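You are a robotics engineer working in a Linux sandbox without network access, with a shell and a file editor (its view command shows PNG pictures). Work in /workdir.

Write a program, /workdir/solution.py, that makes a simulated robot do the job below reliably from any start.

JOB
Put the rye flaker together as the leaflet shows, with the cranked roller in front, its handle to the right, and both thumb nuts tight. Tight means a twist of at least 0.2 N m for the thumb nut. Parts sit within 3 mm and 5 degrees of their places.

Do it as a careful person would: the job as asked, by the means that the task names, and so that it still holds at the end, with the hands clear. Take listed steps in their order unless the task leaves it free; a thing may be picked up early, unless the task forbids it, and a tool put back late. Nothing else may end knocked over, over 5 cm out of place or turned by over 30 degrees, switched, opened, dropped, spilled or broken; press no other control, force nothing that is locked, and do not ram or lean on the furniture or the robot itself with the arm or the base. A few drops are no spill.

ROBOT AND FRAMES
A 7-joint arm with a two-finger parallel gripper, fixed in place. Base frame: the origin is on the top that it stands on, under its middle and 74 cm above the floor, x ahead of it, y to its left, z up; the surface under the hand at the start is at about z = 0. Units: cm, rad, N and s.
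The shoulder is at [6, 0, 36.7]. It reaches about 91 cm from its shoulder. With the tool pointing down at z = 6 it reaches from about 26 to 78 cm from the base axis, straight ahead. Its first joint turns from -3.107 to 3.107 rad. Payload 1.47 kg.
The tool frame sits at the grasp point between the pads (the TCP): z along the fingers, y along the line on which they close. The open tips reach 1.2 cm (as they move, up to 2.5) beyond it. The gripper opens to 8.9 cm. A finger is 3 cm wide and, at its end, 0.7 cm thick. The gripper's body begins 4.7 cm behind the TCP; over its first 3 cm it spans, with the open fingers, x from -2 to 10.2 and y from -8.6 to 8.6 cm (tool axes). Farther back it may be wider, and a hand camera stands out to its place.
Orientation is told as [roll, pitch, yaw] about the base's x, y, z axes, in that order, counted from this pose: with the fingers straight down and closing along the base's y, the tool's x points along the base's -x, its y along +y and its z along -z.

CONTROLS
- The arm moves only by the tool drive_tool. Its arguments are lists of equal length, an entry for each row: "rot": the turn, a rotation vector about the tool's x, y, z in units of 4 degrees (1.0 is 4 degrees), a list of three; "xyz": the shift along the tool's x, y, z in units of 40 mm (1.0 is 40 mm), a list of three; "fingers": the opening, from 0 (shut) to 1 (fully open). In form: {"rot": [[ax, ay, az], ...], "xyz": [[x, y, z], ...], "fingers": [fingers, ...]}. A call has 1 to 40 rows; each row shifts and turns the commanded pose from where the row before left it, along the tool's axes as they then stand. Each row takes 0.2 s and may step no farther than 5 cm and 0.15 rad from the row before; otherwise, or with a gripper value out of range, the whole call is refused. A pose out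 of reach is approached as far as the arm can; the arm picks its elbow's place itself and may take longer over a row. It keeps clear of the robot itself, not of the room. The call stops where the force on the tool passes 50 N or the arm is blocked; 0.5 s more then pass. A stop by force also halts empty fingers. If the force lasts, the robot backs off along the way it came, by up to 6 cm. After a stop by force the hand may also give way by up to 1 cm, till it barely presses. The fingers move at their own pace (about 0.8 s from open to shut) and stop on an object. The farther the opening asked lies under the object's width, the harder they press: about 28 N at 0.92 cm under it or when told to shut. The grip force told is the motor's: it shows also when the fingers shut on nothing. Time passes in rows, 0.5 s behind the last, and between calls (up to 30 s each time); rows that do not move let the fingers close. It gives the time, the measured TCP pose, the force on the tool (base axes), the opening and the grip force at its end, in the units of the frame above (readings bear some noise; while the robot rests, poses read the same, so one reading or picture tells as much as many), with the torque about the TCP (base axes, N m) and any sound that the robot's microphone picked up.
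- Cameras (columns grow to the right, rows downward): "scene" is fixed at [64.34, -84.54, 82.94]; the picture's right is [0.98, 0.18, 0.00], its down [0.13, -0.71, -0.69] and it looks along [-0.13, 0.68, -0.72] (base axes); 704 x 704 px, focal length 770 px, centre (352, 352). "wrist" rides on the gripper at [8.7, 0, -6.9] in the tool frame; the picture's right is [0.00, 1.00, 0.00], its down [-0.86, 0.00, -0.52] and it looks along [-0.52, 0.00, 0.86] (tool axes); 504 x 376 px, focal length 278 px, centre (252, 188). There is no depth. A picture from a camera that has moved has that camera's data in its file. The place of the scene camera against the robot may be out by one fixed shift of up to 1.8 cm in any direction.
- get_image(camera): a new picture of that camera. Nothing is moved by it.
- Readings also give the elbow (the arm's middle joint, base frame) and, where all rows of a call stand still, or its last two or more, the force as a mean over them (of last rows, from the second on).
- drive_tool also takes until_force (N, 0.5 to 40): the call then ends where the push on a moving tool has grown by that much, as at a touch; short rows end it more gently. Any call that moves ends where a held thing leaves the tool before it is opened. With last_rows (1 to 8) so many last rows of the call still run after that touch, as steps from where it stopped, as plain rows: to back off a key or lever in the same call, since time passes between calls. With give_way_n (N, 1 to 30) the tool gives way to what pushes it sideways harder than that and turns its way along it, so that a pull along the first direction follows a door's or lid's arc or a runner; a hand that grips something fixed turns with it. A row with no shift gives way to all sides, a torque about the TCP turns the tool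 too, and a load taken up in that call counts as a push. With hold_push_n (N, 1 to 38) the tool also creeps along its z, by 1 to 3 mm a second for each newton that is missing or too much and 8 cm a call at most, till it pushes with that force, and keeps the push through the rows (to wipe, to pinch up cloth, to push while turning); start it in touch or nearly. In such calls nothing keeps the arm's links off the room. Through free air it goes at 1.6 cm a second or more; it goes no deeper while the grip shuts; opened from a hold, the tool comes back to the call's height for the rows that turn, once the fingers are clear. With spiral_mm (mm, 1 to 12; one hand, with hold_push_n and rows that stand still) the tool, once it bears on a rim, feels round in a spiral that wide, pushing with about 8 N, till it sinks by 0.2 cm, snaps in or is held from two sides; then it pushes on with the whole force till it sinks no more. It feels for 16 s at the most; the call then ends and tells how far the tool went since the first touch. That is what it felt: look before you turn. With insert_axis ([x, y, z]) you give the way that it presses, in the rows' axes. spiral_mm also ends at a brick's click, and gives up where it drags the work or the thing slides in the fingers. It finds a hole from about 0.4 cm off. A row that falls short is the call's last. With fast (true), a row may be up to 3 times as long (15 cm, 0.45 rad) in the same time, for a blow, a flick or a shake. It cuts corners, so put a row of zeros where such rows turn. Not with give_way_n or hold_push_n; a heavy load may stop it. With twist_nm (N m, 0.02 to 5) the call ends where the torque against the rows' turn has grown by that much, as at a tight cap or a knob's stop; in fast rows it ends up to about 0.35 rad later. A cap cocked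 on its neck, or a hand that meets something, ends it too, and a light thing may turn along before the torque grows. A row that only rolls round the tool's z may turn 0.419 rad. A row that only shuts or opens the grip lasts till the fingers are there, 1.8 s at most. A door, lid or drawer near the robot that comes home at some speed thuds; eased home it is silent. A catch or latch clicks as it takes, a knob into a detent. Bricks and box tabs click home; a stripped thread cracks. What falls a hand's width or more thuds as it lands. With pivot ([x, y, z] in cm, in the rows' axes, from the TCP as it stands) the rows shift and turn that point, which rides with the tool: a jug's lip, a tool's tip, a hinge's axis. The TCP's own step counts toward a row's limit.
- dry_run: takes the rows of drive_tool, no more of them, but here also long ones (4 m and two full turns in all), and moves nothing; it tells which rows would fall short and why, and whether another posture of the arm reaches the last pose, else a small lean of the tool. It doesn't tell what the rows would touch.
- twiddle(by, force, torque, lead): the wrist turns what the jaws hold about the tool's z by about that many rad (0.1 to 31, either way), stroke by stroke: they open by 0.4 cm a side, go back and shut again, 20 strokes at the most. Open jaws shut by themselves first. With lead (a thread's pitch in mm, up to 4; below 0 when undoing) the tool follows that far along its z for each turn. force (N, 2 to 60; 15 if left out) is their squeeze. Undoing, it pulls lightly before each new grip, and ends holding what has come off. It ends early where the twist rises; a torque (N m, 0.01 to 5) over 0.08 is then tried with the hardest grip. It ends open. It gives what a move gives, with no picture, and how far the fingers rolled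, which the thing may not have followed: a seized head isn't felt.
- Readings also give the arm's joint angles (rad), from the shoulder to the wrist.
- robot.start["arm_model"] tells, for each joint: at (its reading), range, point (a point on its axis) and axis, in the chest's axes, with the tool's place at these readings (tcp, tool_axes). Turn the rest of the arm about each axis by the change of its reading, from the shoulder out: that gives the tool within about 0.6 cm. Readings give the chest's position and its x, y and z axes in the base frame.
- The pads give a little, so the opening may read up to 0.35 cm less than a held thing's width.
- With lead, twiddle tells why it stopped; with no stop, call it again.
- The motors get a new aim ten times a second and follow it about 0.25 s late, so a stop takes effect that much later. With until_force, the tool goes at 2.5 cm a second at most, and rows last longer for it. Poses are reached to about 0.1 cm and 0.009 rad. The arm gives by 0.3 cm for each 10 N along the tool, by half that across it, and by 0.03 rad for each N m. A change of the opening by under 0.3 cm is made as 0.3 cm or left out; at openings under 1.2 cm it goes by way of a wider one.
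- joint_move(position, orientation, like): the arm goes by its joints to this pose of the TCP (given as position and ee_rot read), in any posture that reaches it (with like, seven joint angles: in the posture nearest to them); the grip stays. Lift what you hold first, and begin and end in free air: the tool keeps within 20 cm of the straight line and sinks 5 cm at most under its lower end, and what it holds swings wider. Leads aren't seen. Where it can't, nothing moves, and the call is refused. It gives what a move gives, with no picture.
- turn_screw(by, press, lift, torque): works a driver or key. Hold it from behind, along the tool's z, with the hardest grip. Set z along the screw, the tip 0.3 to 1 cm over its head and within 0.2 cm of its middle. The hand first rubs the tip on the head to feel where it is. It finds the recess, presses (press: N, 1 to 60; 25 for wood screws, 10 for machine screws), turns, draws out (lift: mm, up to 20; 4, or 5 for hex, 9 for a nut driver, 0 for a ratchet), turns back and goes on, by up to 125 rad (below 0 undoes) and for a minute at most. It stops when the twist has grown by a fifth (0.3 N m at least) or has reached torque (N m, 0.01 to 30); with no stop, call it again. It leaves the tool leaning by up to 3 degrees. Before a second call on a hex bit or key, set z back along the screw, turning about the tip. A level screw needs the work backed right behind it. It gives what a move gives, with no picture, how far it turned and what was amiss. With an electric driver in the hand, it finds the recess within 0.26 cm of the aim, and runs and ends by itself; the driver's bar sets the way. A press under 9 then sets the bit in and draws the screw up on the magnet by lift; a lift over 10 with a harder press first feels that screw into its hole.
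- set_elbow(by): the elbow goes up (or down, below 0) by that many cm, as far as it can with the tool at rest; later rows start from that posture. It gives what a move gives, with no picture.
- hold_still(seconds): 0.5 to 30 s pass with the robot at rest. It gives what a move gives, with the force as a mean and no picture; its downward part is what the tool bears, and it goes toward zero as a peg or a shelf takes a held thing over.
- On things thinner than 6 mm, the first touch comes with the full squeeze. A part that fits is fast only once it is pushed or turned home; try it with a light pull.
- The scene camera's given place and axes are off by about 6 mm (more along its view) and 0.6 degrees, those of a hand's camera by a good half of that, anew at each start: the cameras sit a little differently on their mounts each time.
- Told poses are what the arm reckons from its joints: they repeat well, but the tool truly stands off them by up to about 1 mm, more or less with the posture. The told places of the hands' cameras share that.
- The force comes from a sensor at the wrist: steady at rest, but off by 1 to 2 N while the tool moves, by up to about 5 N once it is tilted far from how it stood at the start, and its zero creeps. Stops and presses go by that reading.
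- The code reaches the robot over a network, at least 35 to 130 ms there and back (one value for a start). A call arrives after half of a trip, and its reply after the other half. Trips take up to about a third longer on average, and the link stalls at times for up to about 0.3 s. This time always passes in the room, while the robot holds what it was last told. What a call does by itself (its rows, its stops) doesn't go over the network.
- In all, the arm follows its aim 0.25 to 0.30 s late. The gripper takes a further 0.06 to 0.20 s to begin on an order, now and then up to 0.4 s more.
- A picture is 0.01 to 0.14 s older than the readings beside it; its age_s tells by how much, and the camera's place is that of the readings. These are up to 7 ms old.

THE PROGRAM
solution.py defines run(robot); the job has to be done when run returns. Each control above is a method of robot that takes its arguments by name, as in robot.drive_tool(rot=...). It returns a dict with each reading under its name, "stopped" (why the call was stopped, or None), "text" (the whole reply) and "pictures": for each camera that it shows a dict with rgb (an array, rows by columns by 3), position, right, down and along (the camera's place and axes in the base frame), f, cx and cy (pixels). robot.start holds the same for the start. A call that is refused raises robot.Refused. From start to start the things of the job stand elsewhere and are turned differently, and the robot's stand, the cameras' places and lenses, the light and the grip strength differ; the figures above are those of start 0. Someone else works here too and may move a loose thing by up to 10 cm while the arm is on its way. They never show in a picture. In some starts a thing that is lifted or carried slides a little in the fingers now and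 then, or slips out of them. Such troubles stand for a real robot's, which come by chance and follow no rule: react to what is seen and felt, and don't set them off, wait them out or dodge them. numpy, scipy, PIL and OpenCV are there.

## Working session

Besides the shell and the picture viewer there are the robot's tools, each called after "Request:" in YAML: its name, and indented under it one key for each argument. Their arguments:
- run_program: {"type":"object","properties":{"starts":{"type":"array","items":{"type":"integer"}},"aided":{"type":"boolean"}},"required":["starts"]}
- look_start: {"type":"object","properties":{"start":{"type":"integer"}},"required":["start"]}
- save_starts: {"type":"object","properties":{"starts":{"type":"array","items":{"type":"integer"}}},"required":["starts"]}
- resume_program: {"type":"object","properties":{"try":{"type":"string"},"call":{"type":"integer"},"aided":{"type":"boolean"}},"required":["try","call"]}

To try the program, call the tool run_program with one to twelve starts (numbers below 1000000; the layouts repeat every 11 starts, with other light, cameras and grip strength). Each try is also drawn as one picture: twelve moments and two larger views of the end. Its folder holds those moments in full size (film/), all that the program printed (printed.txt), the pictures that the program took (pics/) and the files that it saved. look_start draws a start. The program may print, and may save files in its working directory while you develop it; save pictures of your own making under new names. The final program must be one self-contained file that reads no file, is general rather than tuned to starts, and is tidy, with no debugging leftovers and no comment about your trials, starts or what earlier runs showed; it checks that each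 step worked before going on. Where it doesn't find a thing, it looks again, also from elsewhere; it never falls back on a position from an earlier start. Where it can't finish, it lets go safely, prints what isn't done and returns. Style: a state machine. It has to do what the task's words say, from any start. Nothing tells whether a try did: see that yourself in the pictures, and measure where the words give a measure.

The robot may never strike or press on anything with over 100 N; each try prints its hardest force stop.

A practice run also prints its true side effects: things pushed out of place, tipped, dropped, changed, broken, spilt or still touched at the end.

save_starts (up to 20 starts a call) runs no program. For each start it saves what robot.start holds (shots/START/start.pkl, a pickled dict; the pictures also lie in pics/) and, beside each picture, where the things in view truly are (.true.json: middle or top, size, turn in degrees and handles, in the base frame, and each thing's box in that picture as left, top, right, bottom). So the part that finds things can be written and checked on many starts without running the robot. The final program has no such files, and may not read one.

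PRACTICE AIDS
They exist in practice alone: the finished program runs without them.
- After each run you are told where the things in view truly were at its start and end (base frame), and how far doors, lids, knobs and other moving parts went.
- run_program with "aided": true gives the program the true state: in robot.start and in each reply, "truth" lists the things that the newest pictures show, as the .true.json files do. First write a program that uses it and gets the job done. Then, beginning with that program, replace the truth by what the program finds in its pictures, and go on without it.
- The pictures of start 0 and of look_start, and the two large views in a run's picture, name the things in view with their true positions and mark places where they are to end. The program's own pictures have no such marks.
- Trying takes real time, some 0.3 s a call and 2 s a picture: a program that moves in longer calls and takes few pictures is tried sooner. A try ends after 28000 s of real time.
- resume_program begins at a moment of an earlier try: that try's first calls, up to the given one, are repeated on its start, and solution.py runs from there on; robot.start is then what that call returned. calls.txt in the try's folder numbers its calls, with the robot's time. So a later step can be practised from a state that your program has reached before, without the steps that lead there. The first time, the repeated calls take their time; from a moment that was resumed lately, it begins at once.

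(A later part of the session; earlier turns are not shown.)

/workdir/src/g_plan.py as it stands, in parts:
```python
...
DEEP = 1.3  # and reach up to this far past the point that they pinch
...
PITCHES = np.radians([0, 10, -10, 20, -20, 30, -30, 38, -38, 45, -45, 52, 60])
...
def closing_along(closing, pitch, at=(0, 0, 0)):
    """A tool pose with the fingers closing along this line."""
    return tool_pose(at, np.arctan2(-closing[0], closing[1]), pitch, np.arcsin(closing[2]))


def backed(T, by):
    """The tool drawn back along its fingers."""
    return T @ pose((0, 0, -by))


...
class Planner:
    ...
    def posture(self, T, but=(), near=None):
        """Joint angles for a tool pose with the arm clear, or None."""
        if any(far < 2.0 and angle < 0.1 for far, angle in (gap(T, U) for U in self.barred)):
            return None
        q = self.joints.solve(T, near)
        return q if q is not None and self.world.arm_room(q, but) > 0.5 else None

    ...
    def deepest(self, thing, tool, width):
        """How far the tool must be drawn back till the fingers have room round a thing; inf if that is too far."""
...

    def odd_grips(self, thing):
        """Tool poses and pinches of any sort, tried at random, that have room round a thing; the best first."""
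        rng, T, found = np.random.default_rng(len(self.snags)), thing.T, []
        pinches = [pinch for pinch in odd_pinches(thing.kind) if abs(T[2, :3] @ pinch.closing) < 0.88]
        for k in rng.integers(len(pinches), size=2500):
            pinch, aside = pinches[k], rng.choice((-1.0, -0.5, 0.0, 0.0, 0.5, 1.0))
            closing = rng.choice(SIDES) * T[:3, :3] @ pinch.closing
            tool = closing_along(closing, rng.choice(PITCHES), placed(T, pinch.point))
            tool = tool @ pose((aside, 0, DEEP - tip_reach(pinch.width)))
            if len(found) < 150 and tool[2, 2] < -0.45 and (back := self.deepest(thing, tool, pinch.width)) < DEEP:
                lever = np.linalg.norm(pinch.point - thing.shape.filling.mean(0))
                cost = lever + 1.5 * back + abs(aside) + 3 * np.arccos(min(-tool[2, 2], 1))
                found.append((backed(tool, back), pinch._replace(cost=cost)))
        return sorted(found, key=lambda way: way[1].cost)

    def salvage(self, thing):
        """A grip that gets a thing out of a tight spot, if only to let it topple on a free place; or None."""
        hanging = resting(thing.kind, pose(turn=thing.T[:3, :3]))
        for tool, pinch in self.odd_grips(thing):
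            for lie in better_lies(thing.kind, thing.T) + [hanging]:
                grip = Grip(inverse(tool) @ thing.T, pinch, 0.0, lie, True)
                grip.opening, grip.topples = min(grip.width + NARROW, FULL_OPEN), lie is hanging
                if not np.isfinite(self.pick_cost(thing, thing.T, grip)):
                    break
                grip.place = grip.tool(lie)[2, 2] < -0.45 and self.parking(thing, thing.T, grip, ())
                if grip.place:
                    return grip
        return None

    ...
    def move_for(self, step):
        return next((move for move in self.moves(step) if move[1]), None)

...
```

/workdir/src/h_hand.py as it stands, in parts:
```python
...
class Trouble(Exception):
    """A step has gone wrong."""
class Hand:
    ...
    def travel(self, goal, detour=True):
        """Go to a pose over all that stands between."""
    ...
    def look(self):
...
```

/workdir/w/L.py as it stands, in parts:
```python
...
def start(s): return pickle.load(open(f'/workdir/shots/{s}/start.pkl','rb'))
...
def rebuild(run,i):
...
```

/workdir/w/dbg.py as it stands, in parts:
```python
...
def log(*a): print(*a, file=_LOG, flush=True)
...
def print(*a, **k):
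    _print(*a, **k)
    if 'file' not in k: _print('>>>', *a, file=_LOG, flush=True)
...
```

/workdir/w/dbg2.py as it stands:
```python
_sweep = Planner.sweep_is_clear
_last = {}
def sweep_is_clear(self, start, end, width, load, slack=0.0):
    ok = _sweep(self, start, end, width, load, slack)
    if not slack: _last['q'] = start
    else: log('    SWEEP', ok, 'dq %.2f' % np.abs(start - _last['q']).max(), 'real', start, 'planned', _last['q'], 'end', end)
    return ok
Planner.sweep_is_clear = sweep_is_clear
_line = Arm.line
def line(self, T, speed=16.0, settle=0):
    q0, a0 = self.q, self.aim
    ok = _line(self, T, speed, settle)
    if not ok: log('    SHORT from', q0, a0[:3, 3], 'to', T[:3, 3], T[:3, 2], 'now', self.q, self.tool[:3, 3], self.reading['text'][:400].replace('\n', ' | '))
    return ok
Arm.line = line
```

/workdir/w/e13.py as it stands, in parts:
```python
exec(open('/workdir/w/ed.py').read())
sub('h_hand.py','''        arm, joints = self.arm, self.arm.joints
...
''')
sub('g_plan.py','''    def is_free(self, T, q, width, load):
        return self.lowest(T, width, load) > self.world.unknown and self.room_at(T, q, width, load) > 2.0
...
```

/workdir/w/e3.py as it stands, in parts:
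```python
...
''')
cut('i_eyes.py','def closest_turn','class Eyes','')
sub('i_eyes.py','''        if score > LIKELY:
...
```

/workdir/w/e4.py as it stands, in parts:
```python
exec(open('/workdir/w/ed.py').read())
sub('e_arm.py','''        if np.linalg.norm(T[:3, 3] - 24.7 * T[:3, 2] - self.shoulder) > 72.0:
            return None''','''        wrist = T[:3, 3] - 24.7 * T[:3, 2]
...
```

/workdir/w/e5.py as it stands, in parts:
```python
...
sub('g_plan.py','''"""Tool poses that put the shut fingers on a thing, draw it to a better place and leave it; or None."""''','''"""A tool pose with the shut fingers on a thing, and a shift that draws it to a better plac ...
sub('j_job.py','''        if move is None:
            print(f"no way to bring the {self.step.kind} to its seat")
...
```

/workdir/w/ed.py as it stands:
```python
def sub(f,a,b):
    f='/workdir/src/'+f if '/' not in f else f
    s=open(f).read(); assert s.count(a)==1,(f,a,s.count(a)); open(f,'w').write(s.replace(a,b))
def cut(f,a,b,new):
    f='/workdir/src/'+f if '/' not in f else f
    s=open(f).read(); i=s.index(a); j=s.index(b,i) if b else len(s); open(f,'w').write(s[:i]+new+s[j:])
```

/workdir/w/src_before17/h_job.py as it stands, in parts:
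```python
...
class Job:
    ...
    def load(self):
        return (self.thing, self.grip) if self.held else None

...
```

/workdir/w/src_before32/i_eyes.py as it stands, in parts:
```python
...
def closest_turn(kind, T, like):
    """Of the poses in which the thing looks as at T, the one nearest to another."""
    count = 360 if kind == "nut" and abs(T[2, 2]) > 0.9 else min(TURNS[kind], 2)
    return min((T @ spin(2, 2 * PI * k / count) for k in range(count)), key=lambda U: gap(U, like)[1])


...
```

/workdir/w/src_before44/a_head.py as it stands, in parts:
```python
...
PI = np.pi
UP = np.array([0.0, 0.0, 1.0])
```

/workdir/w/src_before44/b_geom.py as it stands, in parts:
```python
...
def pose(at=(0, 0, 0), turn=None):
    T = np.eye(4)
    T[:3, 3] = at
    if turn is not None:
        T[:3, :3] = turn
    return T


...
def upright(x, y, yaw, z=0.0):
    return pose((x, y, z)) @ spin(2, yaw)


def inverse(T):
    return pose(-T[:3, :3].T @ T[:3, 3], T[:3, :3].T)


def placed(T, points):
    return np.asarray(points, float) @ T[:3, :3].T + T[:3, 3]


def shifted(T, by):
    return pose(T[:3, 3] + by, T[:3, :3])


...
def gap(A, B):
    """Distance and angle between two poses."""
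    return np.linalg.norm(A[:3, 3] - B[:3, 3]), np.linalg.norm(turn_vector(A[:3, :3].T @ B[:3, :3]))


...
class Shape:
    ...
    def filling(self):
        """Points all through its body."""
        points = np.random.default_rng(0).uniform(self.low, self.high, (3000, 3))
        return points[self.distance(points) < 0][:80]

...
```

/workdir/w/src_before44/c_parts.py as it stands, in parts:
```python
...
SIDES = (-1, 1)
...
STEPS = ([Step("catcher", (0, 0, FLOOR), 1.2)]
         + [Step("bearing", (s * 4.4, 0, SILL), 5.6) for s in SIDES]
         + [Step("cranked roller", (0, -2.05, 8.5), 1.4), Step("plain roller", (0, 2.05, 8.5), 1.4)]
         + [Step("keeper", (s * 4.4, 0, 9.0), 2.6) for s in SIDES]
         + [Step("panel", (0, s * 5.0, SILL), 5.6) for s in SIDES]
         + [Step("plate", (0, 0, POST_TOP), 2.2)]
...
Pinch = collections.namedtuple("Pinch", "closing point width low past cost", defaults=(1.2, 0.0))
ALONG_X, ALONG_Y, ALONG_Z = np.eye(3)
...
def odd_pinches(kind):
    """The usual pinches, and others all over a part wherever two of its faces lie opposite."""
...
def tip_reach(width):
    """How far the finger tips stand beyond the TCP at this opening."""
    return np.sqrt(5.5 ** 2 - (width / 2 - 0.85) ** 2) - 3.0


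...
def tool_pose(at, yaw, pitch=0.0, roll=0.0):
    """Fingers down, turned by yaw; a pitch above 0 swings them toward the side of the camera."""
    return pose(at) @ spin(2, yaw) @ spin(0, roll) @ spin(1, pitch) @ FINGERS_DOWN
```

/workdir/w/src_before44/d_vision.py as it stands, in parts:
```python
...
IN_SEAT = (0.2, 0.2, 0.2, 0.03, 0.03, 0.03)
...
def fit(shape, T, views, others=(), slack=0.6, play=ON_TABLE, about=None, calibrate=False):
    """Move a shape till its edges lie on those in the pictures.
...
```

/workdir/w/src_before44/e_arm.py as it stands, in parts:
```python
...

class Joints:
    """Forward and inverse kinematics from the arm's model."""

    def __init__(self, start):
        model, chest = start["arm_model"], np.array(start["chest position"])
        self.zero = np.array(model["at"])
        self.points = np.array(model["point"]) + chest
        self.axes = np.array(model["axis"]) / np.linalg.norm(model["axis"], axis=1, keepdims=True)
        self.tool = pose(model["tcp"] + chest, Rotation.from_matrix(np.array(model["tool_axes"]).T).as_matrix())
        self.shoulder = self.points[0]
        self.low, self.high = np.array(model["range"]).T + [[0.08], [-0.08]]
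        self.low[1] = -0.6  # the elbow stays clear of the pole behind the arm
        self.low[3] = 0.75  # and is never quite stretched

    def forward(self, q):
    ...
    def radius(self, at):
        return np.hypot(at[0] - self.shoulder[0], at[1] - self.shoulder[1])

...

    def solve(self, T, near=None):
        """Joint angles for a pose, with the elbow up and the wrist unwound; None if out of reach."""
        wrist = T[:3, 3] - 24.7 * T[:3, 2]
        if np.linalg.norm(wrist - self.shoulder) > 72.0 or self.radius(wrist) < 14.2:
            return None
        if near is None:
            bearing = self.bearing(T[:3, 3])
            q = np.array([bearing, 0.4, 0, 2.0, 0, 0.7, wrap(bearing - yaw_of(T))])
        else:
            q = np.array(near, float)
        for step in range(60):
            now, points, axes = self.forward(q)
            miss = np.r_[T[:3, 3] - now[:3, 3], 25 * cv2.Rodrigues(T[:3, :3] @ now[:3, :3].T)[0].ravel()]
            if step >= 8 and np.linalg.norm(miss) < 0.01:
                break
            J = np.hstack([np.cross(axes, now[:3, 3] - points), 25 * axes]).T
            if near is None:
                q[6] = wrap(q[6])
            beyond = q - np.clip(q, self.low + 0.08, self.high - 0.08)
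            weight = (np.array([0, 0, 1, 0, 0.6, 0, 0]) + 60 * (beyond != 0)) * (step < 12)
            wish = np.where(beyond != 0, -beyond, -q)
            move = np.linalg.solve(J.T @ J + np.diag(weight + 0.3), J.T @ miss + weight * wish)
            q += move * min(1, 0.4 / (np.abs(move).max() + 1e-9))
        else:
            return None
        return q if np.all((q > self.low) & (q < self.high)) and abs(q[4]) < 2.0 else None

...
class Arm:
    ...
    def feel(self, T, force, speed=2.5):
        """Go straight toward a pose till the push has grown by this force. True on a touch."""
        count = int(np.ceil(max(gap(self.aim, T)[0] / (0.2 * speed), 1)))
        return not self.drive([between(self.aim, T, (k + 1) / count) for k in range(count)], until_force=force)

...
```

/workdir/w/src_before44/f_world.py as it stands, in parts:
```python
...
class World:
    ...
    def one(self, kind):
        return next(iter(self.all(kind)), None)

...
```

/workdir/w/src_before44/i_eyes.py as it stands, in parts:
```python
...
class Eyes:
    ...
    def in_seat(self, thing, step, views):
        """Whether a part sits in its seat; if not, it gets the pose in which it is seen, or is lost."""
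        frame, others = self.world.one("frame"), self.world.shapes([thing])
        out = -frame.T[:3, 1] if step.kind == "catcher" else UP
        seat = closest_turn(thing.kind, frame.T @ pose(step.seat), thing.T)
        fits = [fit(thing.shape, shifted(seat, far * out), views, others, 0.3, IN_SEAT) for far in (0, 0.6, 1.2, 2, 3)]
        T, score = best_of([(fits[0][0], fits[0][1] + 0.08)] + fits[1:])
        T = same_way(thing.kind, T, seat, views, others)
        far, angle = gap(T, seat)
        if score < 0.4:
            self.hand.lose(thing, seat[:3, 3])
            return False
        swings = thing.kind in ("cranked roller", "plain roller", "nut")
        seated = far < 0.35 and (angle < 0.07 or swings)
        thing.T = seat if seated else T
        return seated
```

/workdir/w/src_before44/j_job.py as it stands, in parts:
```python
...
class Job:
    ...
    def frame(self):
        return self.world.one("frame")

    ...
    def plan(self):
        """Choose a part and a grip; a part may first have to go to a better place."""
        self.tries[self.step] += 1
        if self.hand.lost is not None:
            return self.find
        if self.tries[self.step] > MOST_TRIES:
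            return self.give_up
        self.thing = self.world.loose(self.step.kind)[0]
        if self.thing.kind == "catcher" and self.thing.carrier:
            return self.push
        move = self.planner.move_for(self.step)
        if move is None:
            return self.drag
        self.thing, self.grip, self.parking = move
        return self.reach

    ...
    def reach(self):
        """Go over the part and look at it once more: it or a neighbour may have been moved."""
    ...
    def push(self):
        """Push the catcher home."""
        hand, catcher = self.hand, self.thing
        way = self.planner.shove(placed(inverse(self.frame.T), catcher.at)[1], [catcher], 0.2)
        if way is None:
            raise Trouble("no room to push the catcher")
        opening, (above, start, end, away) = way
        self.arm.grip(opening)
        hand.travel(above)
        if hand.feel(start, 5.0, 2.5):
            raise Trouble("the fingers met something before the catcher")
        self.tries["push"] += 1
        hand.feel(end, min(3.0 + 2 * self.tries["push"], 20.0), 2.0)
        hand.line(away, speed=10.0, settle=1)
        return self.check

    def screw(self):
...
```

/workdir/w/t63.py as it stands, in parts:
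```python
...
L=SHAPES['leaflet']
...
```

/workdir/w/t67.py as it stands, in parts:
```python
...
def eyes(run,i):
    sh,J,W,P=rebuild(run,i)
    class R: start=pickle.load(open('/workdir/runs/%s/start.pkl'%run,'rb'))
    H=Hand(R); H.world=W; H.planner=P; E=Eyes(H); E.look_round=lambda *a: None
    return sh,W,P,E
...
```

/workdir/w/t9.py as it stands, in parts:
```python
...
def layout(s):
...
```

View /workdir/w/a.png

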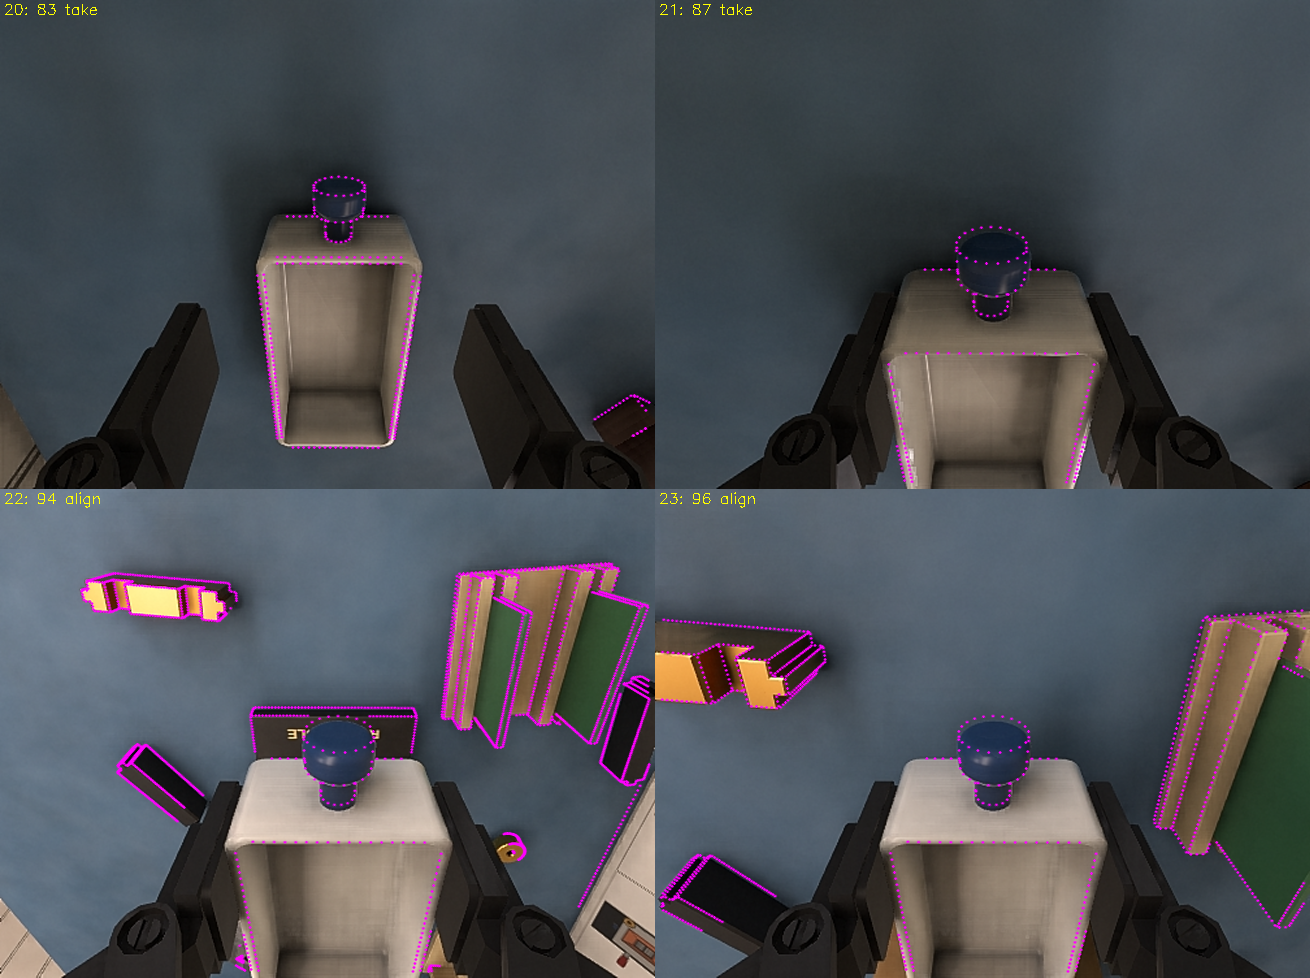

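View /workdir/w/b.png

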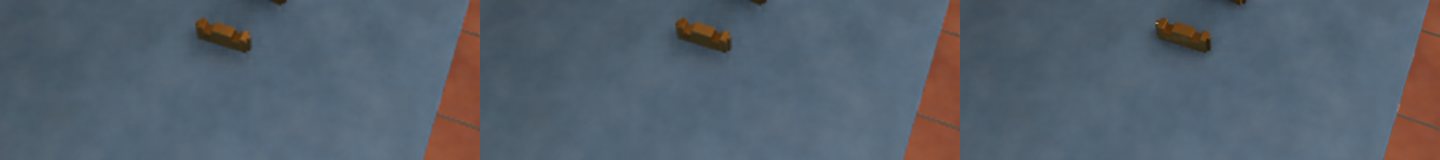

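```bash
cd /workdir && sed -n '/== plan catcher/,$p' runs/044_start74/log.txt | grep -v "SWEEP" | cut -c1-170 | head -60; sed -n 176,279p src/c_parts.py; grep -n "def fit_in_slot" -A8 src/d_vision.py; grep -n "^IN_SEAT\|^ON_TABLE\|^IN_HAND\|^SLIPPED\|^SAGGED\|^IN_SLOT" src/*.py
```

```text
== plan catcher None
   cpu 4.6
    grip tilt 30 w 2.2 cost 3.57 park True at [ 74.72 -46.5   -0.  ]
== reach catcher catcher
59 drive 1  t 142.2 [ 63.09 -39.77  21.7 ] F [ 0.2  0.4 -0.2] w 4.2 0.0 q   
60 joint 0  t 144.2 [ 72.77 -39.09  12.2 ] F [-0.3  0.3  0.8] w 4.2 0.1 q [-0.6  1.   0.1  1.3  0.1  0.3 -0.3]  
61 drive 2  t 145.2 [ 72.73 -39.05  10.21] F [-0.2  0.3  1. ] w 4.2 0.0 q   
62 picture 17
    among catcher 0.74 [ 74.67 -46.45   0.  ] up 1.00
    measure catcher True [-0.05  0.05  0.01] 0.0 
== take catcher catcher
63 drive 1  t 147.3 [ 73.46 -39.26   8.83] F [0.1 0.2 0.9] w 4.2 0.1 q   
64 drive 3 {'until_force': 5.0} t 148.6 [ 74.14 -39.44   7.58] F [-0.1 -0.1  1. ] w 4.2 0.0 q   
65 picture 18
    fit catcher score 0.02 d [0.   0.01 0.  ] r [-0.02 -0.   -0.01]
>>> trouble: the catcher is no longer before the fingers
== recover catcher catcher
66 drive 1  t 149.5 [ 74.12 -39.43   7.58] F [-0.1  0.1  1. ] w 4.2 0.1 q   
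67 drive 15 {'until_force': 10.0} t 153.2 [ 70.81 -38.29  13.69] F [0.1 0.2 0.8] w 4.2 0.0 q   
== plan catcher catcher
   cpu 3.9
    grip tilt 30 w 2.2 cost 3.57 park True at [ 74.67 -46.45   0.  ]
== reach catcher catcher
68 drive 1  t 157.9 [ 70.82 -38.28  13.67] F [0.3 0.2 0.9] w 4.2 0.1 q   
69 joint 0  t 159.0 [ 72.74 -39.06  12.25] F [-0.1  0.5  0.9] w 4.2 0.1 q [-0.6  1.   0.1  1.3  0.1  0.3 -0.3]  
70 drive 2  t 160.1 [ 72.73 -38.94  10.15] F [0.2 0.4 1.1] w 4.2 0.0 q   
71 picture 19
    among catcher 0.78 [ 73.75 -53.78   0.  ] up 1.00
    measure catcher True [-0.92 -7.33 -0.  ] 0.5 
== plan catcher catcher
   cpu 6.5
    grip tilt 29 w 2.2 cost 3.57 park True at [ 73.75 -53.78   0.  ]
== drag catcher catcher
>>> no way to bring the catcher to its seat
== give_up catcher catcher
72 drive 14 {'until_force': 10.0} t 173.0 [ 72.69 -39.03  17.13] F [-0.1  0.2  1.1] w 4.2 0.1 q   
>>> not done: catcher, bearing, bearing, cranked roller, plain roller, keeper, keeper, panel, panel, plate, nut, nut, hopper
         + [Step("keeper", (s * 4.4, 0, 9.0), 2.6) for s in SIDES]
         + [Step("panel", (0, s * 5.0, SILL), 5.6) for s in SIDES]
         + [Step("plate", (0, 0, POST_TOP), 2.2)]
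         + [Step("nut", (*(s * STUD), PLATE_TOP), 1.4) for s in SIDES]
         + [Step("hopper", (0, 0, PLATE_TOP), 1.4)])

# Ways to pinch a part, in its own axes: the line on which the fingers close, the point between the
# pads, the width there, the lowest height for the tips on the upright part, how far the tips reach
# past the point, and how much less this way is liked.
Pinch = collections.namedtuple("Pinch", "closing point width low past cost", defaults=(1.2, 0.0))
ALONG_X, ALONG_Y, ALONG_Z = np.eye(3)
DRUM_ENDS = Pinch(ALONG_X, (0, 0, 0), 3.0, -9, past=-1.0, cost=0.3)
DRUM = Pinch(ALONG_Y, (0, 0, 0), 4.0, -1.4, past=1.4)
PINCHES = {
    "catcher": [Pinch(ALONG_X, (0, y, 1.7), 5.6, 0.7, cost=0.1 * abs(y + 2)) for y in (-3.8, -2, 0, 2, 3.8)]
    + [Pinch(ALONG_Y, (x, y, 2.4), width, 1.2, past=0.9, cost=2)
       for x in (-0.5, 0, 0.5) for y, width in ((5.4, 0.2), (-6.4, 2.2))]
    + [Pinch(ALONG_X, (s * 2.7, y, 2.2), 0.2, 1.0, cost=2) for s in SIDES for y in (-2, 0, 2)]
    + [Pinch(ALONG_Z, (s * 2.3, y, 1.7), 3.4, 0, cost=1) for s in SIDES for y in (-3.5, -1.5, 0.5)],
    "bearing": [Pinch(ALONG_X, (0, y, 1.5), 1.6, 0.8, cost=abs(y)) for y in (0, -1.5, 1.5)]
    + [Pinch(ALONG_Y, (0, 0, 1.5), 7.9, 0.4, cost=2), Pinch(ALONG_Z, (0, 0, 1.5), 3.0, 0, cost=1)],
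    "cranked roller": [DRUM, DRUM_ENDS],
    "plain roller": [DRUM, DRUM_ENDS],
    "keeper": [Pinch(ALONG_X, (0, y, 1.25), 1.6, 0.7, cost=abs(y)) for y in (0, -1.5, 1.5)]
    + [Pinch(ALONG_Y, (0, 0, 1.25), 7.9, 0.3, cost=2)]
    + [Pinch(ALONG_Z, (0, y, 1.25), 2.5, 0, cost=1 + 0.3 * abs(y)) for y in (0, -2, 2)],
    "panel": [Pinch(ALONG_Y, (x, 0, 4.9), 0.4, 4.05, cost=abs(x)) for x in (0, -1.5, 1.5)]
    + [Pinch(ALONG_X, (0, 0, 3.6), 7.9, 2.6, cost=2)]
    + [Pinch(ALONG_Z, (x, 0, 2.8), 5.6, 0, cost=1 + 0.3 * abs(x)) for x in (0, -2, 2)],
    "plate": [Pinch(ALONG_X, (0, 0, 1.5), 3.9, 1.0), Pinch(ALONG_Y, (0, 0, 1.5), 5.3, 1.0, cost=0.1)],
    "nut": [Pinch(placed(spin(2, k * PI / 6), ALONG_X), (0, 0, 1.0), 2.6, 0.35) for k in range(6)],
    "hopper": [Pinch(ALONG_X, (0, y, 5.9), 5.54, 4.7, cost=0.5 * abs(y)) for y in (0, -2, 2)]
    + [Pinch(ALONG_Y, (0, s * 4.52, 6.3), 0.1, 5.3, cost=2) for s in SIDES]
    + [Pinch(ALONG_Y, (x, s * 4.52, 6.5), 0.1, 5.3, past=0.0, cost=3) for s in SIDES for x in (-1.2, -0.7, 0.7, 1.2)]
    + [Pinch(ALONG_X, (s * 2.72, y, 6.3), 0.1, 5.3, cost=2) for s in SIDES for y in (-2, 0, 2)]
    + [Pinch(ALONG_Y, (0, 0, 0.1), 4.4, 0, cost=3), Pinch(ALONG_X, (0, 0, 0.1), 3.0, 0, cost=3)],
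}


@functools.lru_cache(maxsize=None)
def odd_pinches(kind):
    """The usual pinches, and others all over a part wherever two of its faces lie opposite."""
    shape, found = SHAPES[kind], list(PINCHES[kind])
    for normal in np.unique(np.round(shape.planes[:, :3], 4), axis=0):
        near, far = (eye + shape.crossing(eye, shape.filling)[:, None] * (shape.filling - eye)
                     for eye in (1000 * normal, -1000 * normal))
        square = np.minimum(shape.distance(near + 0.1 * normal), shape.distance(far - 0.1 * normal)) > 0.097
        found += [Pinch(normal, (a + b) / 2, (a - b) @ normal, 0) for a, b in zip(near[square], far[square])]
    return [pinch for pinch in found if pinch.width < 8]


# ---------------------------------------------------------------- the robot's own shapes

FULL_OPEN = 8.88
FINGERS_DOWN = pose(turn=np.diag([-1.0, 1.0, -1.0]))
HAND_CAMERA = pose((8.66, 0, -6.91), np.array([[0, -0.856, -0.517], [1, 0, 0], [0, -0.517, 0.856]]))
STAND = Shape([box((-14.0, 13.7), (-13.0, 22.0), (6.5, 10.0)), rod((0, 0, 0), (0, 0, 6.5), 11.2),
               rod((6, 0, 10), (6, 0, 42), 6.5)], step=0.8)


def tip_reach(width):
    """How far the finger tips stand beyond the TCP at this opening."""
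    return np.sqrt(5.5 ** 2 - (width / 2 - 0.85) ** 2) - 3.0


def slab(half_x, outline):
    return loft([(-half_x, y, z) for y, z in outline], [(half_x, y, z) for y, z in outline])


def body_shape():
    """The hand without its fingers, with the camera on its bracket."""
    camera = [(7.3, -7.9), (9.6, -6.6), (10.9, -8.7), (8.7, -10.1)]
    bracket = [(3.3, -12.3), (3.3, -11.0), (8.0, -8.3), (8.5, -9.5)]
    solids = [loft(oblong(span(2.4), span(5.0), -4.7), oblong(span(3.8), span(5.0), -15.0)),
              box((-5.6, -2.9), 1.5, (-12.0, -8.3))]
    for half_y, outline in ((1.3, camera), (0.6, bracket)):
        solids.append(loft([(x, -half_y, z) for x, z in outline], [(x, half_y, z) for x, z in outline]))
    return Shape(solids, step=0.8)


BODY = body_shape()


@functools.lru_cache(maxsize=None)
def fingers_at(width):
    h, e = width / 2, tip_reach(width)
    knuckle = [(h + 0.5, e - 4.2), (h + 1.7, e - 4.1), (h + 5.1, e - 6.6), (h + 4.3, e - 8.8), (h + 0.5, e - 5.2)]
    link = [(h + 0.5, e - 4.2), (h + 1.6, e - 5.0), (2.6, -6.8), (1.4, -6.4)]
    solids = []
    for s in SIDES:
        solids += [box(1.55, (s * h, s * (h + 0.75)), (e - 4.2, e)),
                   box(0.95, (s * (h + 0.75), s * (h + 1.4)), (e - 4.2, e - 1.0)),
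                   slab(1.3, [(s * y, z) for y, z in knuckle]),
                   slab(1.4, [(s * y, z) for y, z in link])]
    return Shape(solids, step=0.45)


def finger_shape(width):
    return fingers_at(round(float(np.clip(width, 0.1, FULL_OPEN)), 1))


def tool_pose(at, yaw, pitch=0.0, roll=0.0):
    """Fingers down, turned by yaw; a pitch above 0 swings them toward the side of the camera."""
    return pose(at) @ spin(2, yaw) @ spin(0, roll) @ spin(1, pitch) @ FINGERS_DOWN
316:def fit_in_slot(shape, T, views, others):
317-    """Fit a part that sits in a slot, or has come down a little askew on it."""
318-    askew, score = fit(shape, T, views, others, 0.8, IN_SEAT, T)
319-    return best_of([fit(shape, T, views, others, 0.4, IN_SLOT, T), (askew, score - 0.12)])
320-
321-
322-def likeness(kind, T, views, others):
323-    """A score for a pose that counts both edges and colour, whatever lies round the thing."""
324-    return np.sqrt(agreement(SHAPES[kind], T, views, others) * coloured(kind, T, views, others))
src/d_vision.py:156:ON_TABLE = (3.0, 3.0, 0.02, 0.001, 0.001, 0.5)
src/d_vision.py:158:IN_SLOT = (0.3, 0.05, 0.02, 0.001, 0.001, 0.005)
src/d_vision.py:159:IN_SEAT = (0.2, 0.2, 0.2, 0.03, 0.03, 0.03)
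src/d_vision.py:160:IN_HAND = (0.3, 0.04, 0.1, 0.005, 0.04, 0.005)
src/d_vision.py:161:SAGGED = (0.001, 0.001, 0.3, 0.001, 0.001, 0.001)
src/d_vision.py:162:SLIPPED = (0.3, 0.01, 0.5, 0.002, 0.1, 0.002)
```

```bash
cd /workdir && cat > w/t78.py <<'EOF'
exec(open('/workdir/w/L.py').read())
sh,J,W,P=rebuild('044_start74',19); W.unknown=8.5
c=W.one('catcher'); c.T=upright(73.75,-53.78,np.radians(160))
print('range',np.array(pickle.load(open('/workdir/runs/044_start74/start.pkl','rb'))['arm_model']['range']))
for low in (0.75,0.6,0.5,0.4):
    J.low[3]=low; out=[]
    for pitch in np.radians([30,40,45,52,60,70]):
        best=None
        for r in np.arange(78,87,0.2):
            T=tool_pose(J.shoulder*(1,1,0)+(r,0,4.6),PI,pitch)
            if T[0,2]<0: T=tool_pose(T[:3,3],PI,-pitch)
            if J.solve(T) is not None: best=r
        T2=tool_pose(J.shoulder*(1,1,0)+(70,0,4.6),PI,pitch)
        out.append('%d:%s'%(np.degrees(pitch).round(),best and round(best,1)))
    print(low,out)
J.low[3]=0.75
t0=time.time(); g=P.odd_grips(c); print(len(g),time.time()-t0, sum(J.solve(t) is not None for t,p in g))
pin=[p for p in odd_pinches('catcher') if abs(c.T[2,:3]@p.closing)<.88]; print(len(pin))
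found=[]
t0=time.time()
for p in pin:
    if J.radius(placed(c.T,p.point))>86: continue
    for side,pitch,aside in itertools.product(SIDES,PITCHES,(-1,-.5,0,.5,1)):
        tool=closing_along(side*c.T[:3,:3]@p.closing,pitch,placed(c.T,p.point))@pose((aside,0,DEEP-tip_reach(p.width)))
        w=backed(tool,DEEP); w=w[:3,3]-24.7*w[:3,2]
        if np.linalg.norm(w-J.shoulder)>72: continue
        b=P.deepest(c,tool,p.width)
        if b<DEEP:
            T=backed(tool,b); q=J.solve(T)
            if q is not None: found.append((T,p,q,pitch,aside,b))
print(len(found),time.time()-t0)
for T,p,q,pitch,aside,b in found[:25]: print(T[:3,3],'%.1f'%J.radius(T[:3,3]),p.point,p.closing,'%.2f'%p.width,int(np.degrees(pitch)),aside,'%.2f'%b,q)
EOF
python3 w/t78.py
```

```text
range [[-3.05  3.05]
 [-2.02  2.06]
 [-3.05  3.05]
 [-0.05  3.16]
 [-3.05  3.05]
 [-1.66  3.11]
 [-3.05  3.05]]
0.75 ['30:81.0', '40:82.8', '45:83.4', '52:83.6', '60:83.2', '70:81.6']
0.6 ['30:81.8', '40:83.6', '45:84.0', '52:84.4', '60:84.0', '70:82.4']
0.5 ['30:82.0', '40:83.8', '45:84.4', '52:84.6', '60:84.2', '70:82.8']
0.4 ['30:82.0', '40:84.0', '45:84.4', '52:84.8', '60:84.4', '70:82.8']
150 0.9569339752197266 0
145
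0 1.3424220085144043
```

```bash
cd /workdir && python3 - <<'EOF'
import glob,re,numpy as np
n=0
for f in sorted(glob.glob('runs/0[2-4]*/log.txt')):
    s=open(f).read()
    if '== calibrate' not in s: continue
    n+=1; out=[]
    for m in re.finditer(r'measure ([a-z ]+) (True|False) \[([^\]]*)\]',s):
        d=np.array(m[3].split(),float)
        if np.hypot(*d[:2])>2.5: out.append('%s %.0f'%(m[1],np.hypot(*d[:2])))
        elif m[2]=='False': out.append(m[1]+' gone')
    if out: print(f.split('/')[1],out[:4],end='; ')
print(n)
EOF
cat > w/t79.py <<'EOF'
exec(open('/workdir/w/t9.py').read().split("if sys.argv[0]")[0])
for s in range(11):
    J,W,P,F=layout(s)
    print(s,[(t.kind,round(float(J.radius(t.middle)),1)) for t in W.things if J.radius(t.middle)>72 and t.kind!='leaflet'])
EOF
python3 w/t79.py
```

```text
023_start1007 ['cranked roller gone', 'cranked roller gone', 'cranked roller gone', 'cranked roller gone']; 023_start1027 ['panel gone', 'plate 8']; 023_start23 ['keeper 10']; 027_start37 ['bearing 3', 'bearing 3']; 027_start43 ['nut 8']; 029_start1 ['cranked roller gone']; 029_start3 ['rest gone', 'plain roller gone']; 030_start41 ['hopper gone']; 030_start44 ['catcher 5', 'catcher 3']; 030_start45 ['keeper 8', 'keeper 3']; 030_start47 ['bearing 6', 'bearing 3']; 031_start0 ['catcher gone']; 031_start1 ['catcher gone', 'panel 6']; 031_start10 ['bearing 8', 'nut 7']; 031_start3 ['holder gone', 'panel gone', 'hopper gone']; 031_start4 ['keeper 3', 'keeper 3']; 031_start6 ['cranked roller gone', 'cranked roller gone', 'cranked roller gone', 'cranked roller gone']; 031_start8 ['panel 5', 'panel 6']; 037_start51 ['catcher gone', 'bearing gone']; 037_start52 ['nut 7']; 038_start56 ['catcher 6', 'catcher 4', 'nut gone']; 038_start60 ['hopper 11']; 038_start64 ['bearing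 6']; 044_start72 ['bearing 6', 'bearing 4']; 044_start74 ['catcher 7']; 57
0 [('hopper', 83.3)]
1 [('catcher', 79.3)]
2 []
3 [('catcher', 76.7), ('keeper', 78.5)]
4 [('catcher', 78.7), ('keeper', 78.4)]
5 [('catcher', 79.2), ('bearing', 74.0)]
6 [('catcher', 74.3)]
7 [('catcher', 75.7), ('panel', 74.3), ('panel', 76.9), ('holder', 75.5)]
8 [('catcher', 82.7)]
9 [('plain roller', 73.4), ('hopper', 82.1)]
10 [('catcher', 77.5)]
```

```bash
cd /workdir && cat > w/t80.py <<'EOF'
exec(open('/workdir/w/L.py').read())
sh,J,W,P=rebuild('044_start74',19); W.unknown=8.5
c=W.one('catcher'); c.T=upright(73.75,-53.78,np.radians(160))
print([ (k,round(float(J.radius(placed(c.T,p))),1)) for k,p in dict(a=(2.78,5.48,0),b=(2.78,-5.48,0),knob=(0,-7,0),kn=(.87,-7.45,0)).items()])
pin=[p for p in odd_pinches('catcher') if abs(c.T[2,:3]@p.closing)<.88]
print(sorted((round(float(J.radius(placed(c.T,p.point))),1),tuple(np.round(p.point,1)),tuple(p.closing.round(1)),round(p.width,1)) for p in pin if abs(p.closing[1])>.5)[:14])
J.low[3]=0.45
found=[]
for p in [Pinch(ALONG_Y,np.array((x,-5.39,z)),0.2,0) for x in (2,1.5,1,.5) for z in (3.0,2.6)]+[Pinch(ALONG_Y,np.array((x,-6.4,1.8)),2.2,0) for x in (0,.5)]+[Pinch(ALONG_Y,np.array((x,5.39,z)),0.2,0) for x in (2,1.5,1,.5) for z in (3.0,2.6)]:
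    for side,pitch,aside in itertools.product(SIDES,np.radians([30,38,45,52,60]),(-1,-.5,0,.5,1)):
        tool=closing_along(side*c.T[:3,:3]@p.closing,pitch,placed(c.T,p.point))@pose((aside,0,DEEP-tip_reach(p.width)))
        if tool[0,2]<0: continue
        b=P.deepest(c,tool,p.width)
        if b<DEEP:
            T=backed(tool,b); q=J.solve(T); w=T[:3,3]-24.7*T[:3,2]
            found.append((np.linalg.norm(w-J.shoulder),T,p,q,pitch,aside,b))
found.sort(key=lambda f:f[0])
for d,T,p,q,pitch,aside,b in found[:10]: print('%.1f'%d,T[:3,3],'%.1f'%J.radius(T[:3,3]),p.point,'%.2f'%p.width,int(np.degrees(pitch)),aside,'%.2f'%b,q)
EOF
python3 w/t80.py 2>&1 | sed 's/np.float64//g'
```

```text
[('a', 85.8), ('b', 82.2), ('knob', 84.6), ('kn', 83.6)]
[(84.2, ((0.5), (-6.4), (2.4)), ((0.0), (1.0), (0.0)), 2.2), (84.7, ((0.0), (-6.4), (2.4)), ((0.0), (1.0), (0.0)), 2.2), (85.2, ((-0.5), (-6.4), (2.4)), ((0.0), (1.0), (0.0)), 2.2), (87.9, ((0.5), (5.4), (2.4)), ((0.0), (1.0), (0.0)), 0.2), (88.4, ((0.0), (5.4), (2.4)), ((0.0), (1.0), (0.0)), 0.2), (88.8, ((-0.5), (5.4), (2.4)), ((0.0), (1.0), (0.0)), 0.2)]
68.2 [ 74.04 -48.15   5.07] 83.4 [ 1.   -5.39  3.  ] 0.20 45 1 0.78 [-0.74  1.52  0.31  0.74  0.21  0.17 -0.69]
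69.4 [ 75.6  -47.64   3.58] 84.3 [ 0.  -6.4  1.8] 2.20 45 1 0.32 None
70.1 [ 74.29 -48.24   5.13] 83.6 [ 1.   -5.39  3.  ] 0.20 38 1 0.77 None
71.0 [ 75.52 -47.61   3.36] 84.3 [ 0.5 -6.4  1.8] 2.20 38 1 0.00 None
72.4 [ 74.19 -48.21   4.98] 83.5 [ 1.5  -5.39  3.  ] 0.20 29 1 0.56 None
73.5 [ 75.63 -47.66   3.36] 84.4 [ 0.  -6.4  1.8] 2.20 29 0.5 0.32 None
73.5 [ 75.71 -47.68   3.36] 84.5 [ 0.5 -6.4  1.8] 2.20 29 1 0.03 None
76.7 [ 70.77 -58.43   4.49] 87.2 [1.5  5.39 3.  ] 0.20 29 1 0.00 None
76.8 [ 70.83 -58.45   4.24] 87.3 [1.   5.39 3.  ] 0.20 29 0.5 0.00 None
77.1 [ 71.24 -58.6    4.49] 87.7 [1.   5.39 3.  ] 0.20 29 1 0.00 None
```

```bash
cd /workdir && cat > w/e14.py <<'EOF'
exec(open('/workdir/w/ed.py').read())
sub('i_eyes.py','''        out = -frame.T[:3, 1] if step.kind == "catcher" else UP
        seat = closest_turn(thing.kind, frame.T @ pose(step.seat), thing.T)
        fits = [fit(thing.shape, shifted(seat, far * out), views, others, 0.3, IN_SEAT) for far in (0, 0.6, 1.2, 2, 3)]
''','''        out, most = (-frame.T[:3, 1], 10.0) if step.kind == "catcher" else (UP, 3.5)
        seat = closest_turn(thing.kind, frame.T @ pose(step.seat), thing.T)
        fits = [fit(thing.shape, shifted(seat, far * out), views, others, 0.3, IN_SEAT)
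                for far in np.arange(0, most, 0.6)]
''')
sub('j_job.py','''        """Push the catcher home."""
        hand, catcher = self.hand, self.thing
''','''        """See that the catcher stands where it was left, and push it home."""
        hand, catcher, before = self.hand, self.thing, self.thing.T
''')
sub('j_job.py','''        hand.travel(above)
        if hand.feel(start, 5.0, 2.5):
''','''        hand.travel(above)
        self.eyes.in_seat(catcher, self.step, [hand.look()])
        if catcher not in self.world.things:
            raise Trouble("the catcher is not between its rails")
        if gap(before, catcher.T)[0] > 0.4:
            return self.plan
        if hand.feel(start, 5.0, 2.5):
''')
sub('e_arm.py','''        self.low[3] = 0.75  # and is never quite stretched
''','''        self.low[3] = BENT
''')
sub('e_arm.py','''class Joints:
''','''BENT, STRETCHED = 0.75, 0.55  # the least bend of the elbow as a rule, and for a part that is out of reach otherwise


class Joints:
''')
sub('e_arm.py','''    def solve(self, T, near=None):
        """Joint angles for a pose, with the elbow up and the wrist unwound; None if out of reach."""
        wrist = T[:3, 3] - 24.7 * T[:3, 2]
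        if np.linalg.norm(wrist - self.shoulder) > 72.0 or self.radius(wrist) < 14.2:
            return None
''','''    def may_reach(self, T):
        wrist = T[:3, 3] - 24.7 * T[:3, 2]
        return np.linalg.norm(wrist - self.shoulder) < 72.0 and self.radius(wrist) > 14.2

    def solve(self, T, near=None):
        """Joint angles for a pose, with the elbow up and the wrist unwound; None if out of reach."""
        if not self.may_reach(T):
            return None
''')
cut('g_plan.py','    def odd_grips(self, thing):','    def salvage(','''    def odd_tools(self, thing):
        """Tool poses round a thing in random order, each with its pinch and how far it stands aside of that."""
        pinches = [pinch for pinch in odd_pinches(thing.kind) if abs(thing.T[2, :3] @ pinch.closing) < 0.88]
        ways = list(itertools.product(pinches, SIDES, PITCHES, (-1.0, -0.5, 0.0, 0.0, 0.5, 1.0)))
        for k in np.random.default_rng(len(self.snags)).permutation(len(ways)):
            pinch, side, pitch, aside = ways[k]
            tool = closing_along(side * thing.T[:3, :3] @ pinch.closing, pitch, placed(thing.T, pinch.point))
            tool = tool @ pose((aside, 0, DEEP - tip_reach(pinch.width)))
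            if tool[2, 2] < -0.45 and self.joints.may_reach(backed(tool, DEEP)):
                yield tool, pinch, abs(aside)

    def odd_grips(self, thing):
        """Tool poses and pinches of any sort that are in reach and have room round a thing; the best first."""
        found = []
        for tool, pinch, aside in itertools.islice(self.odd_tools(thing), 2500):
            back = self.deepest(thing, tool, pinch.width) if len(found) < 150 else np.inf
            if back < DEEP and self.posture(backed(tool, back), [thing]) is not None:
                lever = np.linalg.norm(pinch.point - thing.shape.filling.mean(0))
                cost = lever + 1.5 * back + aside + 3 * np.arccos(min(-tool[2, 2], 1))
                found.append((backed(tool, back), pinch._replace(cost=cost)))
        return sorted(found, key=lambda way: way[1].cost)

''')
sub('c_parts.py','''    + [Pinch(ALONG_X, (s * 2.7, y, 2.2), 0.2, 1.0, cost=2) for s in SIDES for y in (-2, 0, 2)]
''','''    + [Pinch(ALONG_X, (s * 2.7, y, 2.2), 0.2, 1.0, cost=2) for s in SIDES for y in (-2, 0, 2)]
    + [Pinch(ALONG_Y, (x, s * 5.4, 2.9), 0.2, 1.2, past=0.5, cost=4) for s in SIDES for x in (-1.1, -0.7, 0.7, 1.1)]
    + [Pinch(ALONG_X, (s * 2.7, y, 2.9), 0.2, 1.2, past=0.5, cost=4) for s in SIDES for y in (-3.8, -3.3, 3.3, 3.8)]
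''')
sub('j_job.py','''        move = self.planner.move_for(self.step)
        if move is None:
            return self.drag
''','''        for self.arm.joints.low[3] in (BENT, STRETCHED):
            if move := self.planner.move_for(self.step):
                break
        else:
            return self.drag
''')
EOF
python3 w/e14.py && cat > w/t81.py <<'EOF'
exec(open('/workdir/w/L.py').read())
sh,J,W,P=rebuild('044_start74',19); W.unknown=8.5
c=W.one('catcher'); c.T=upright(73.75,-53.78,np.radians(160))
for low in (BENT,STRETCHED):
    J.low[3]=low; t0=time.time(); m=P.move_for(STEPS[0])
    print(low,time.time()-t0,m and (m[1].tool(c.T)[:3,3],m[1].width,m[1].cost,m[1].topples,np.degrees(np.arccos(-m[1].tool(c.T)[2,2])),J.solve(m[1].tool(c.T)),placed(inverse(m[1].hold),(0,0,tip_reach(m[1].width)))))
EOF
python3 w/t81.py
```

```text
0.75 8.769769430160522 (array([ 73.93, -48.1 ,   4.98]), 0.2, np.float64(10.396904107391798), False, np.float64(45.0), array([-0.77,  1.52,  0.35,  0.76,  0.11,  0.16, -0.64]), array([ 0.04, -5.4 ,  3.25]))
0.55 7.264888763427734 (array([ 73.93, -48.1 ,   4.98]), 0.2, np.float64(10.396904107391798), False, np.float64(45.0), array([-0.75,  1.51,  0.31,  0.76,  0.21,  0.16, -0.69]), array([ 0.04, -5.4 ,  3.25]))
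```

```bash
cd /workdir && cat > w/e15.py <<'EOF'
exec(open('/workdir/w/ed.py').read())
sub('j_job.py','''        for self.arm.joints.low[3] in (BENT, STRETCHED):
            if move := self.planner.move_for(self.step):
                break
        else:
            return self.drag
        self.thing, self.grip, self.parking = move
        return self.reach
''','''        for bend in (BENT, STRETCHED):
            self.arm.joints.low[3] = bend
            if move := self.planner.move_for(self.step):
                self.thing, self.grip, self.parking = move
                return self.reach
        return self.drag
''')
EOF
python3 w/e15.py && python3 w/mkresume.py 044_start74 19 73.7,-53.8 && python3 build.py w/dbg.py w/dbg2.py w/resume.py && cat > w/lg.sh <<'EOF'
#!/bin/bash
# lg.sh run [from-pattern] [lines]
sed -n "/${2:-== plan}/,\$p" /workdir/runs/$1/log.txt | grep -v "SWEEP True\|  fit " | cut -c1-${4:-150} | head -${3:-80}
EOF
chmod +x w/lg.sh
```

```text
call 71
```

Request:
resume_program:
  try: "044_start74"
  call: 71

```text
start 74: the program ran to its end; ended at 285 s after 73 calls; force stops 0; side effects: none; picture: runs/045_start74/film.png
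truly, at the start (base frame, cm): flaker frame middle [42.3, -33.3, 6.9], turned -165.0 degrees; enamel catcher middle [75.0, -45.5, 1.7], turned 161.0 degrees; bronze bearing middle [50.7, -12.0, 1.5], turned -128.0 degrees; black keeper middle [67.0, -30.2, 1.3], turned 125.0 degrees; green panel middle [60.4, -37.7, 3.3], turned -169.0 degrees; bronze bearing middle [61.6, -22.8, 1.5], turned -59.0 degrees; black keeper middle [56.0, -1.6, 1.3], turned 78.0 degrees; green panel middle [61.4, -43.1, 3.3], turned -169.0 degrees; cranked roller middle [15.2, -36.7, 5.4], turned -164.0 degrees; plain roller middle [20.2, -43.3, 7.8], turned -164.0 degrees; top plate middle [16.4, -17.3, 1.1], turned -108.0 degrees; copper hopper middle [-2.3, -36.4, 3.6], turned -50.0 degrees; thumb nut middle [24.5, -28.5, 0.8], turned 173.0 degrees; thumb nut middle [30.0, -37.9, 0.8], turned -158.0 degrees; panel holder middle [60.9, -40.4, 1.1], turned -169.0 degrees
truly, at the end (base frame, cm): flaker frame middle [42.3, -33.3, 6.9], turned -165.0 degrees; enamel catcher middle [42.6, -34.5, 3.1], turned -165.0 degrees; bronze bearing middle [50.7, -12.0, 1.5], turned -128.0 degrees; bronze bearing middle [61.6, -22.8, 1.5], turned -59.0 degrees; cranked roller middle [15.2, -36.7, 5.4], turned -164.0 degrees; plain roller middle [20.2, -43.3, 7.8], turned -164.0 degrees; top plate middle [16.4, -17.3, 1.1], turned -108.0 degrees; copper hopper middle [-2.3, -36.4, 3.6], turned -50.0 degrees; thumb nut middle [24.5, -28.5, 0.8], turned 173.0 degrees; thumb nut middle [30.0, -37.9, 0.8], turned -158.0 degrees; roller rest middle [19.1, -39.5, 4.0], turned -164.0 degrees; panel holder middle [60.9, -40.4, 1.1], turned -169.0 degrees; leaflet middle [37.6, -59.3, 13.3], turned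 178.0 degrees
```

```bash
cd /workdir && w/lg.sh 045_start74 "== plan" 22; w/lg.sh 045_start74 "== push" 30; sed -n '/== push/,$p' runs/045_start74/log.txt | grep "fit catcher" | cut -c1-90 | head -18; grep -c picture runs/045_start74/log.txt
```

```text
== plan catcher leaflet
   cpu 3.9
    grip tilt 30 w 2.2 cost 3.57 park True at [ 74.67 -46.45   0.  ]
== reach catcher catcher
7 drive 1  t 172.4 [ 68.78 -49.85  25.92] F [-0.1  0.4  1.2] w 4.2 0.0 q   
8 joint 0  t 174.0 [ 72.71 -39.    12.18] F [-0.2  0.1  1.1] w 4.2 0.0 q [-0.6  1.   0.1  1.3  0.1  0.3 -0.3]  
9 drive 2  t 175.2 [ 72.72 -39.    10.15] F [-0.1  0.2  1.2] w 4.2 0.1 q   
10 picture 1
    among catcher 0.78 [ 73.75 -53.78   0.  ] up 1.00
    measure catcher True [-0.91 -7.33 -0.  ] 0.6 
== plan catcher catcher
   cpu 8.0
    grip tilt 45 w 0.2 cost 10.40 park True at [ 73.75 -53.78   0.  ]
== reach catcher catcher
11 drive 1  t 185.0 [ 72.72 -38.99  10.16] F [-0.2  0.2  1.1] w 1.2 0.0 q   
12 drive 1  t 186.2 [ 72.75 -39.    12.22] F [-0.1  0.   1.3] w 1.2 0.0 q   
13 joint 0  t 187.5 [ 69.26 -46.31  13.89] F [-0.7 -0.1  1.7] w 1.2 0.1 q [-0.9  1.1  0.4  1.4  0.1 -0.  -0.6]  
14 drive 3  t 188.7 [ 69.25 -46.43   9.92] F [-0.3  0.1  1.8] w 1.2 0.1 q   
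15 picture 2
    measure catcher True [ 0.06  0.09 -0.01] 0.0 
== take catcher catcher
16 drive 1  t 190.0 [ 70.35 -46.62   8.89] F [-0.2  0.1  2. ] w 1.2 0.0 q   
== push catcher catcher
65 drive 1  t 270.0 [ 40.42 -26.06  11.38] F [-0.1 -0.1 -0.3] w 2.76 0.1 q   
66 drive 1  t 271.2 [ 40.37 -26.02  13.42] F [0.  0.3 0.1] w 2.76 0.0 q   
67 joint 0  t 273.0 [ 39.22 -21.65  13.46] F [0.  0.4 0.7] w 2.76 0.1 q [-0.4  0.1 -0.2  2.6 -0.9  0.3  1.6]  
68 drive 2  t 274.0 [ 39.22 -21.63  11.5 ] F [0.  0.2 0.7] w 2.76 0.0 q   
69 picture 11
    in_seat catcher False 
70 drive 13 {'until_force': 5.0} t 278.1 [ 39.24 -21.6    5.37] F [0.2 0.  0.8] w 2.76 0.0 q   
71 drive 17 {'until_force': 5.0} t 282.4 [ 40.79 -27.8    5.44] F [0.  0.5 0.9] w 2.76 0.2 q  stopped in row 17: the force on the tool changed by as m
72 drive 8  t 284.6 [ 39.87 -24.31  13.57] F [0. 0. 1.] w 2.76 0.0 q   
== check catcher catcher
73 picture 12
    frame True [ 42.76 -35.5   -0.02] -165.45 
    in_seat catcher True 
    fit catcher score 0.20 d [ 0.05 -0.02  0.1 ] r [-0.43  0.19 -0.32]
    fit catcher score 0.24 d [0.05 0.02 0.12] r [-0.61  0.21 -0.39]
    fit catcher score 0.28 d [ 0.05 -0.    0.14] r [-0.61  0.21 -0.38]
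    fit catcher score 0.31 d [ 0.05 -0.01  0.15] r [-0.57  0.18 -0.37]
    fit catcher score 0.32 d [ 0.04 -0.03  0.17] r [-0.56  0.18 -0.3 ]
    fit catcher score 0.34 d [0.04 0.   0.17] r [-0.63  0.17 -0.22]
    fit catcher score 0.44 d [ 0.04 -0.16  0.2 ] r [-0.45  0.13 -0.26]
    fit catcher score 0.47 d [ 0.03 -0.15  0.21] r [-0.56  0.17 -0.32]
    fit catcher score 0.53 d [0.03 0.02 0.21] r [-0.69  0.2  -0.35]
    fit catcher score 0.60 d [0.03 0.14 0.21] r [-0.92  0.12 -0.32]
    fit catcher score 0.68 d [0.03 0.04 0.22] r [-0.47  0.11 -0.35]
    fit catcher score 0.48 d [0.02 0.03 0.23] r [-0.45  0.18 -0.31]
    fit catcher score 0.46 d [-0.03  0.05 -0.15] r [ 0.42 -0.34 -0.56]
    fit catcher score 0.41 d [0.03 0.14 0.27] r [-0.24  0.02 -0.28]
    fit catcher score 0.33 d [0.02 0.02 0.24] r [-0.02  0.09 -0.23]
    fit catcher score 0.31 d [ 0.01 -0.01  0.23] r [ 0.2   0.06 -0.24]
    fit catcher score 0.31 d [0.01 0.02 0.23] r [ 0.27  0.06 -0.29]
    fit catcher score 0.65 d [-0.03 -0.03  0.02] r [ 0.58  0.01 -0.38]
13
```

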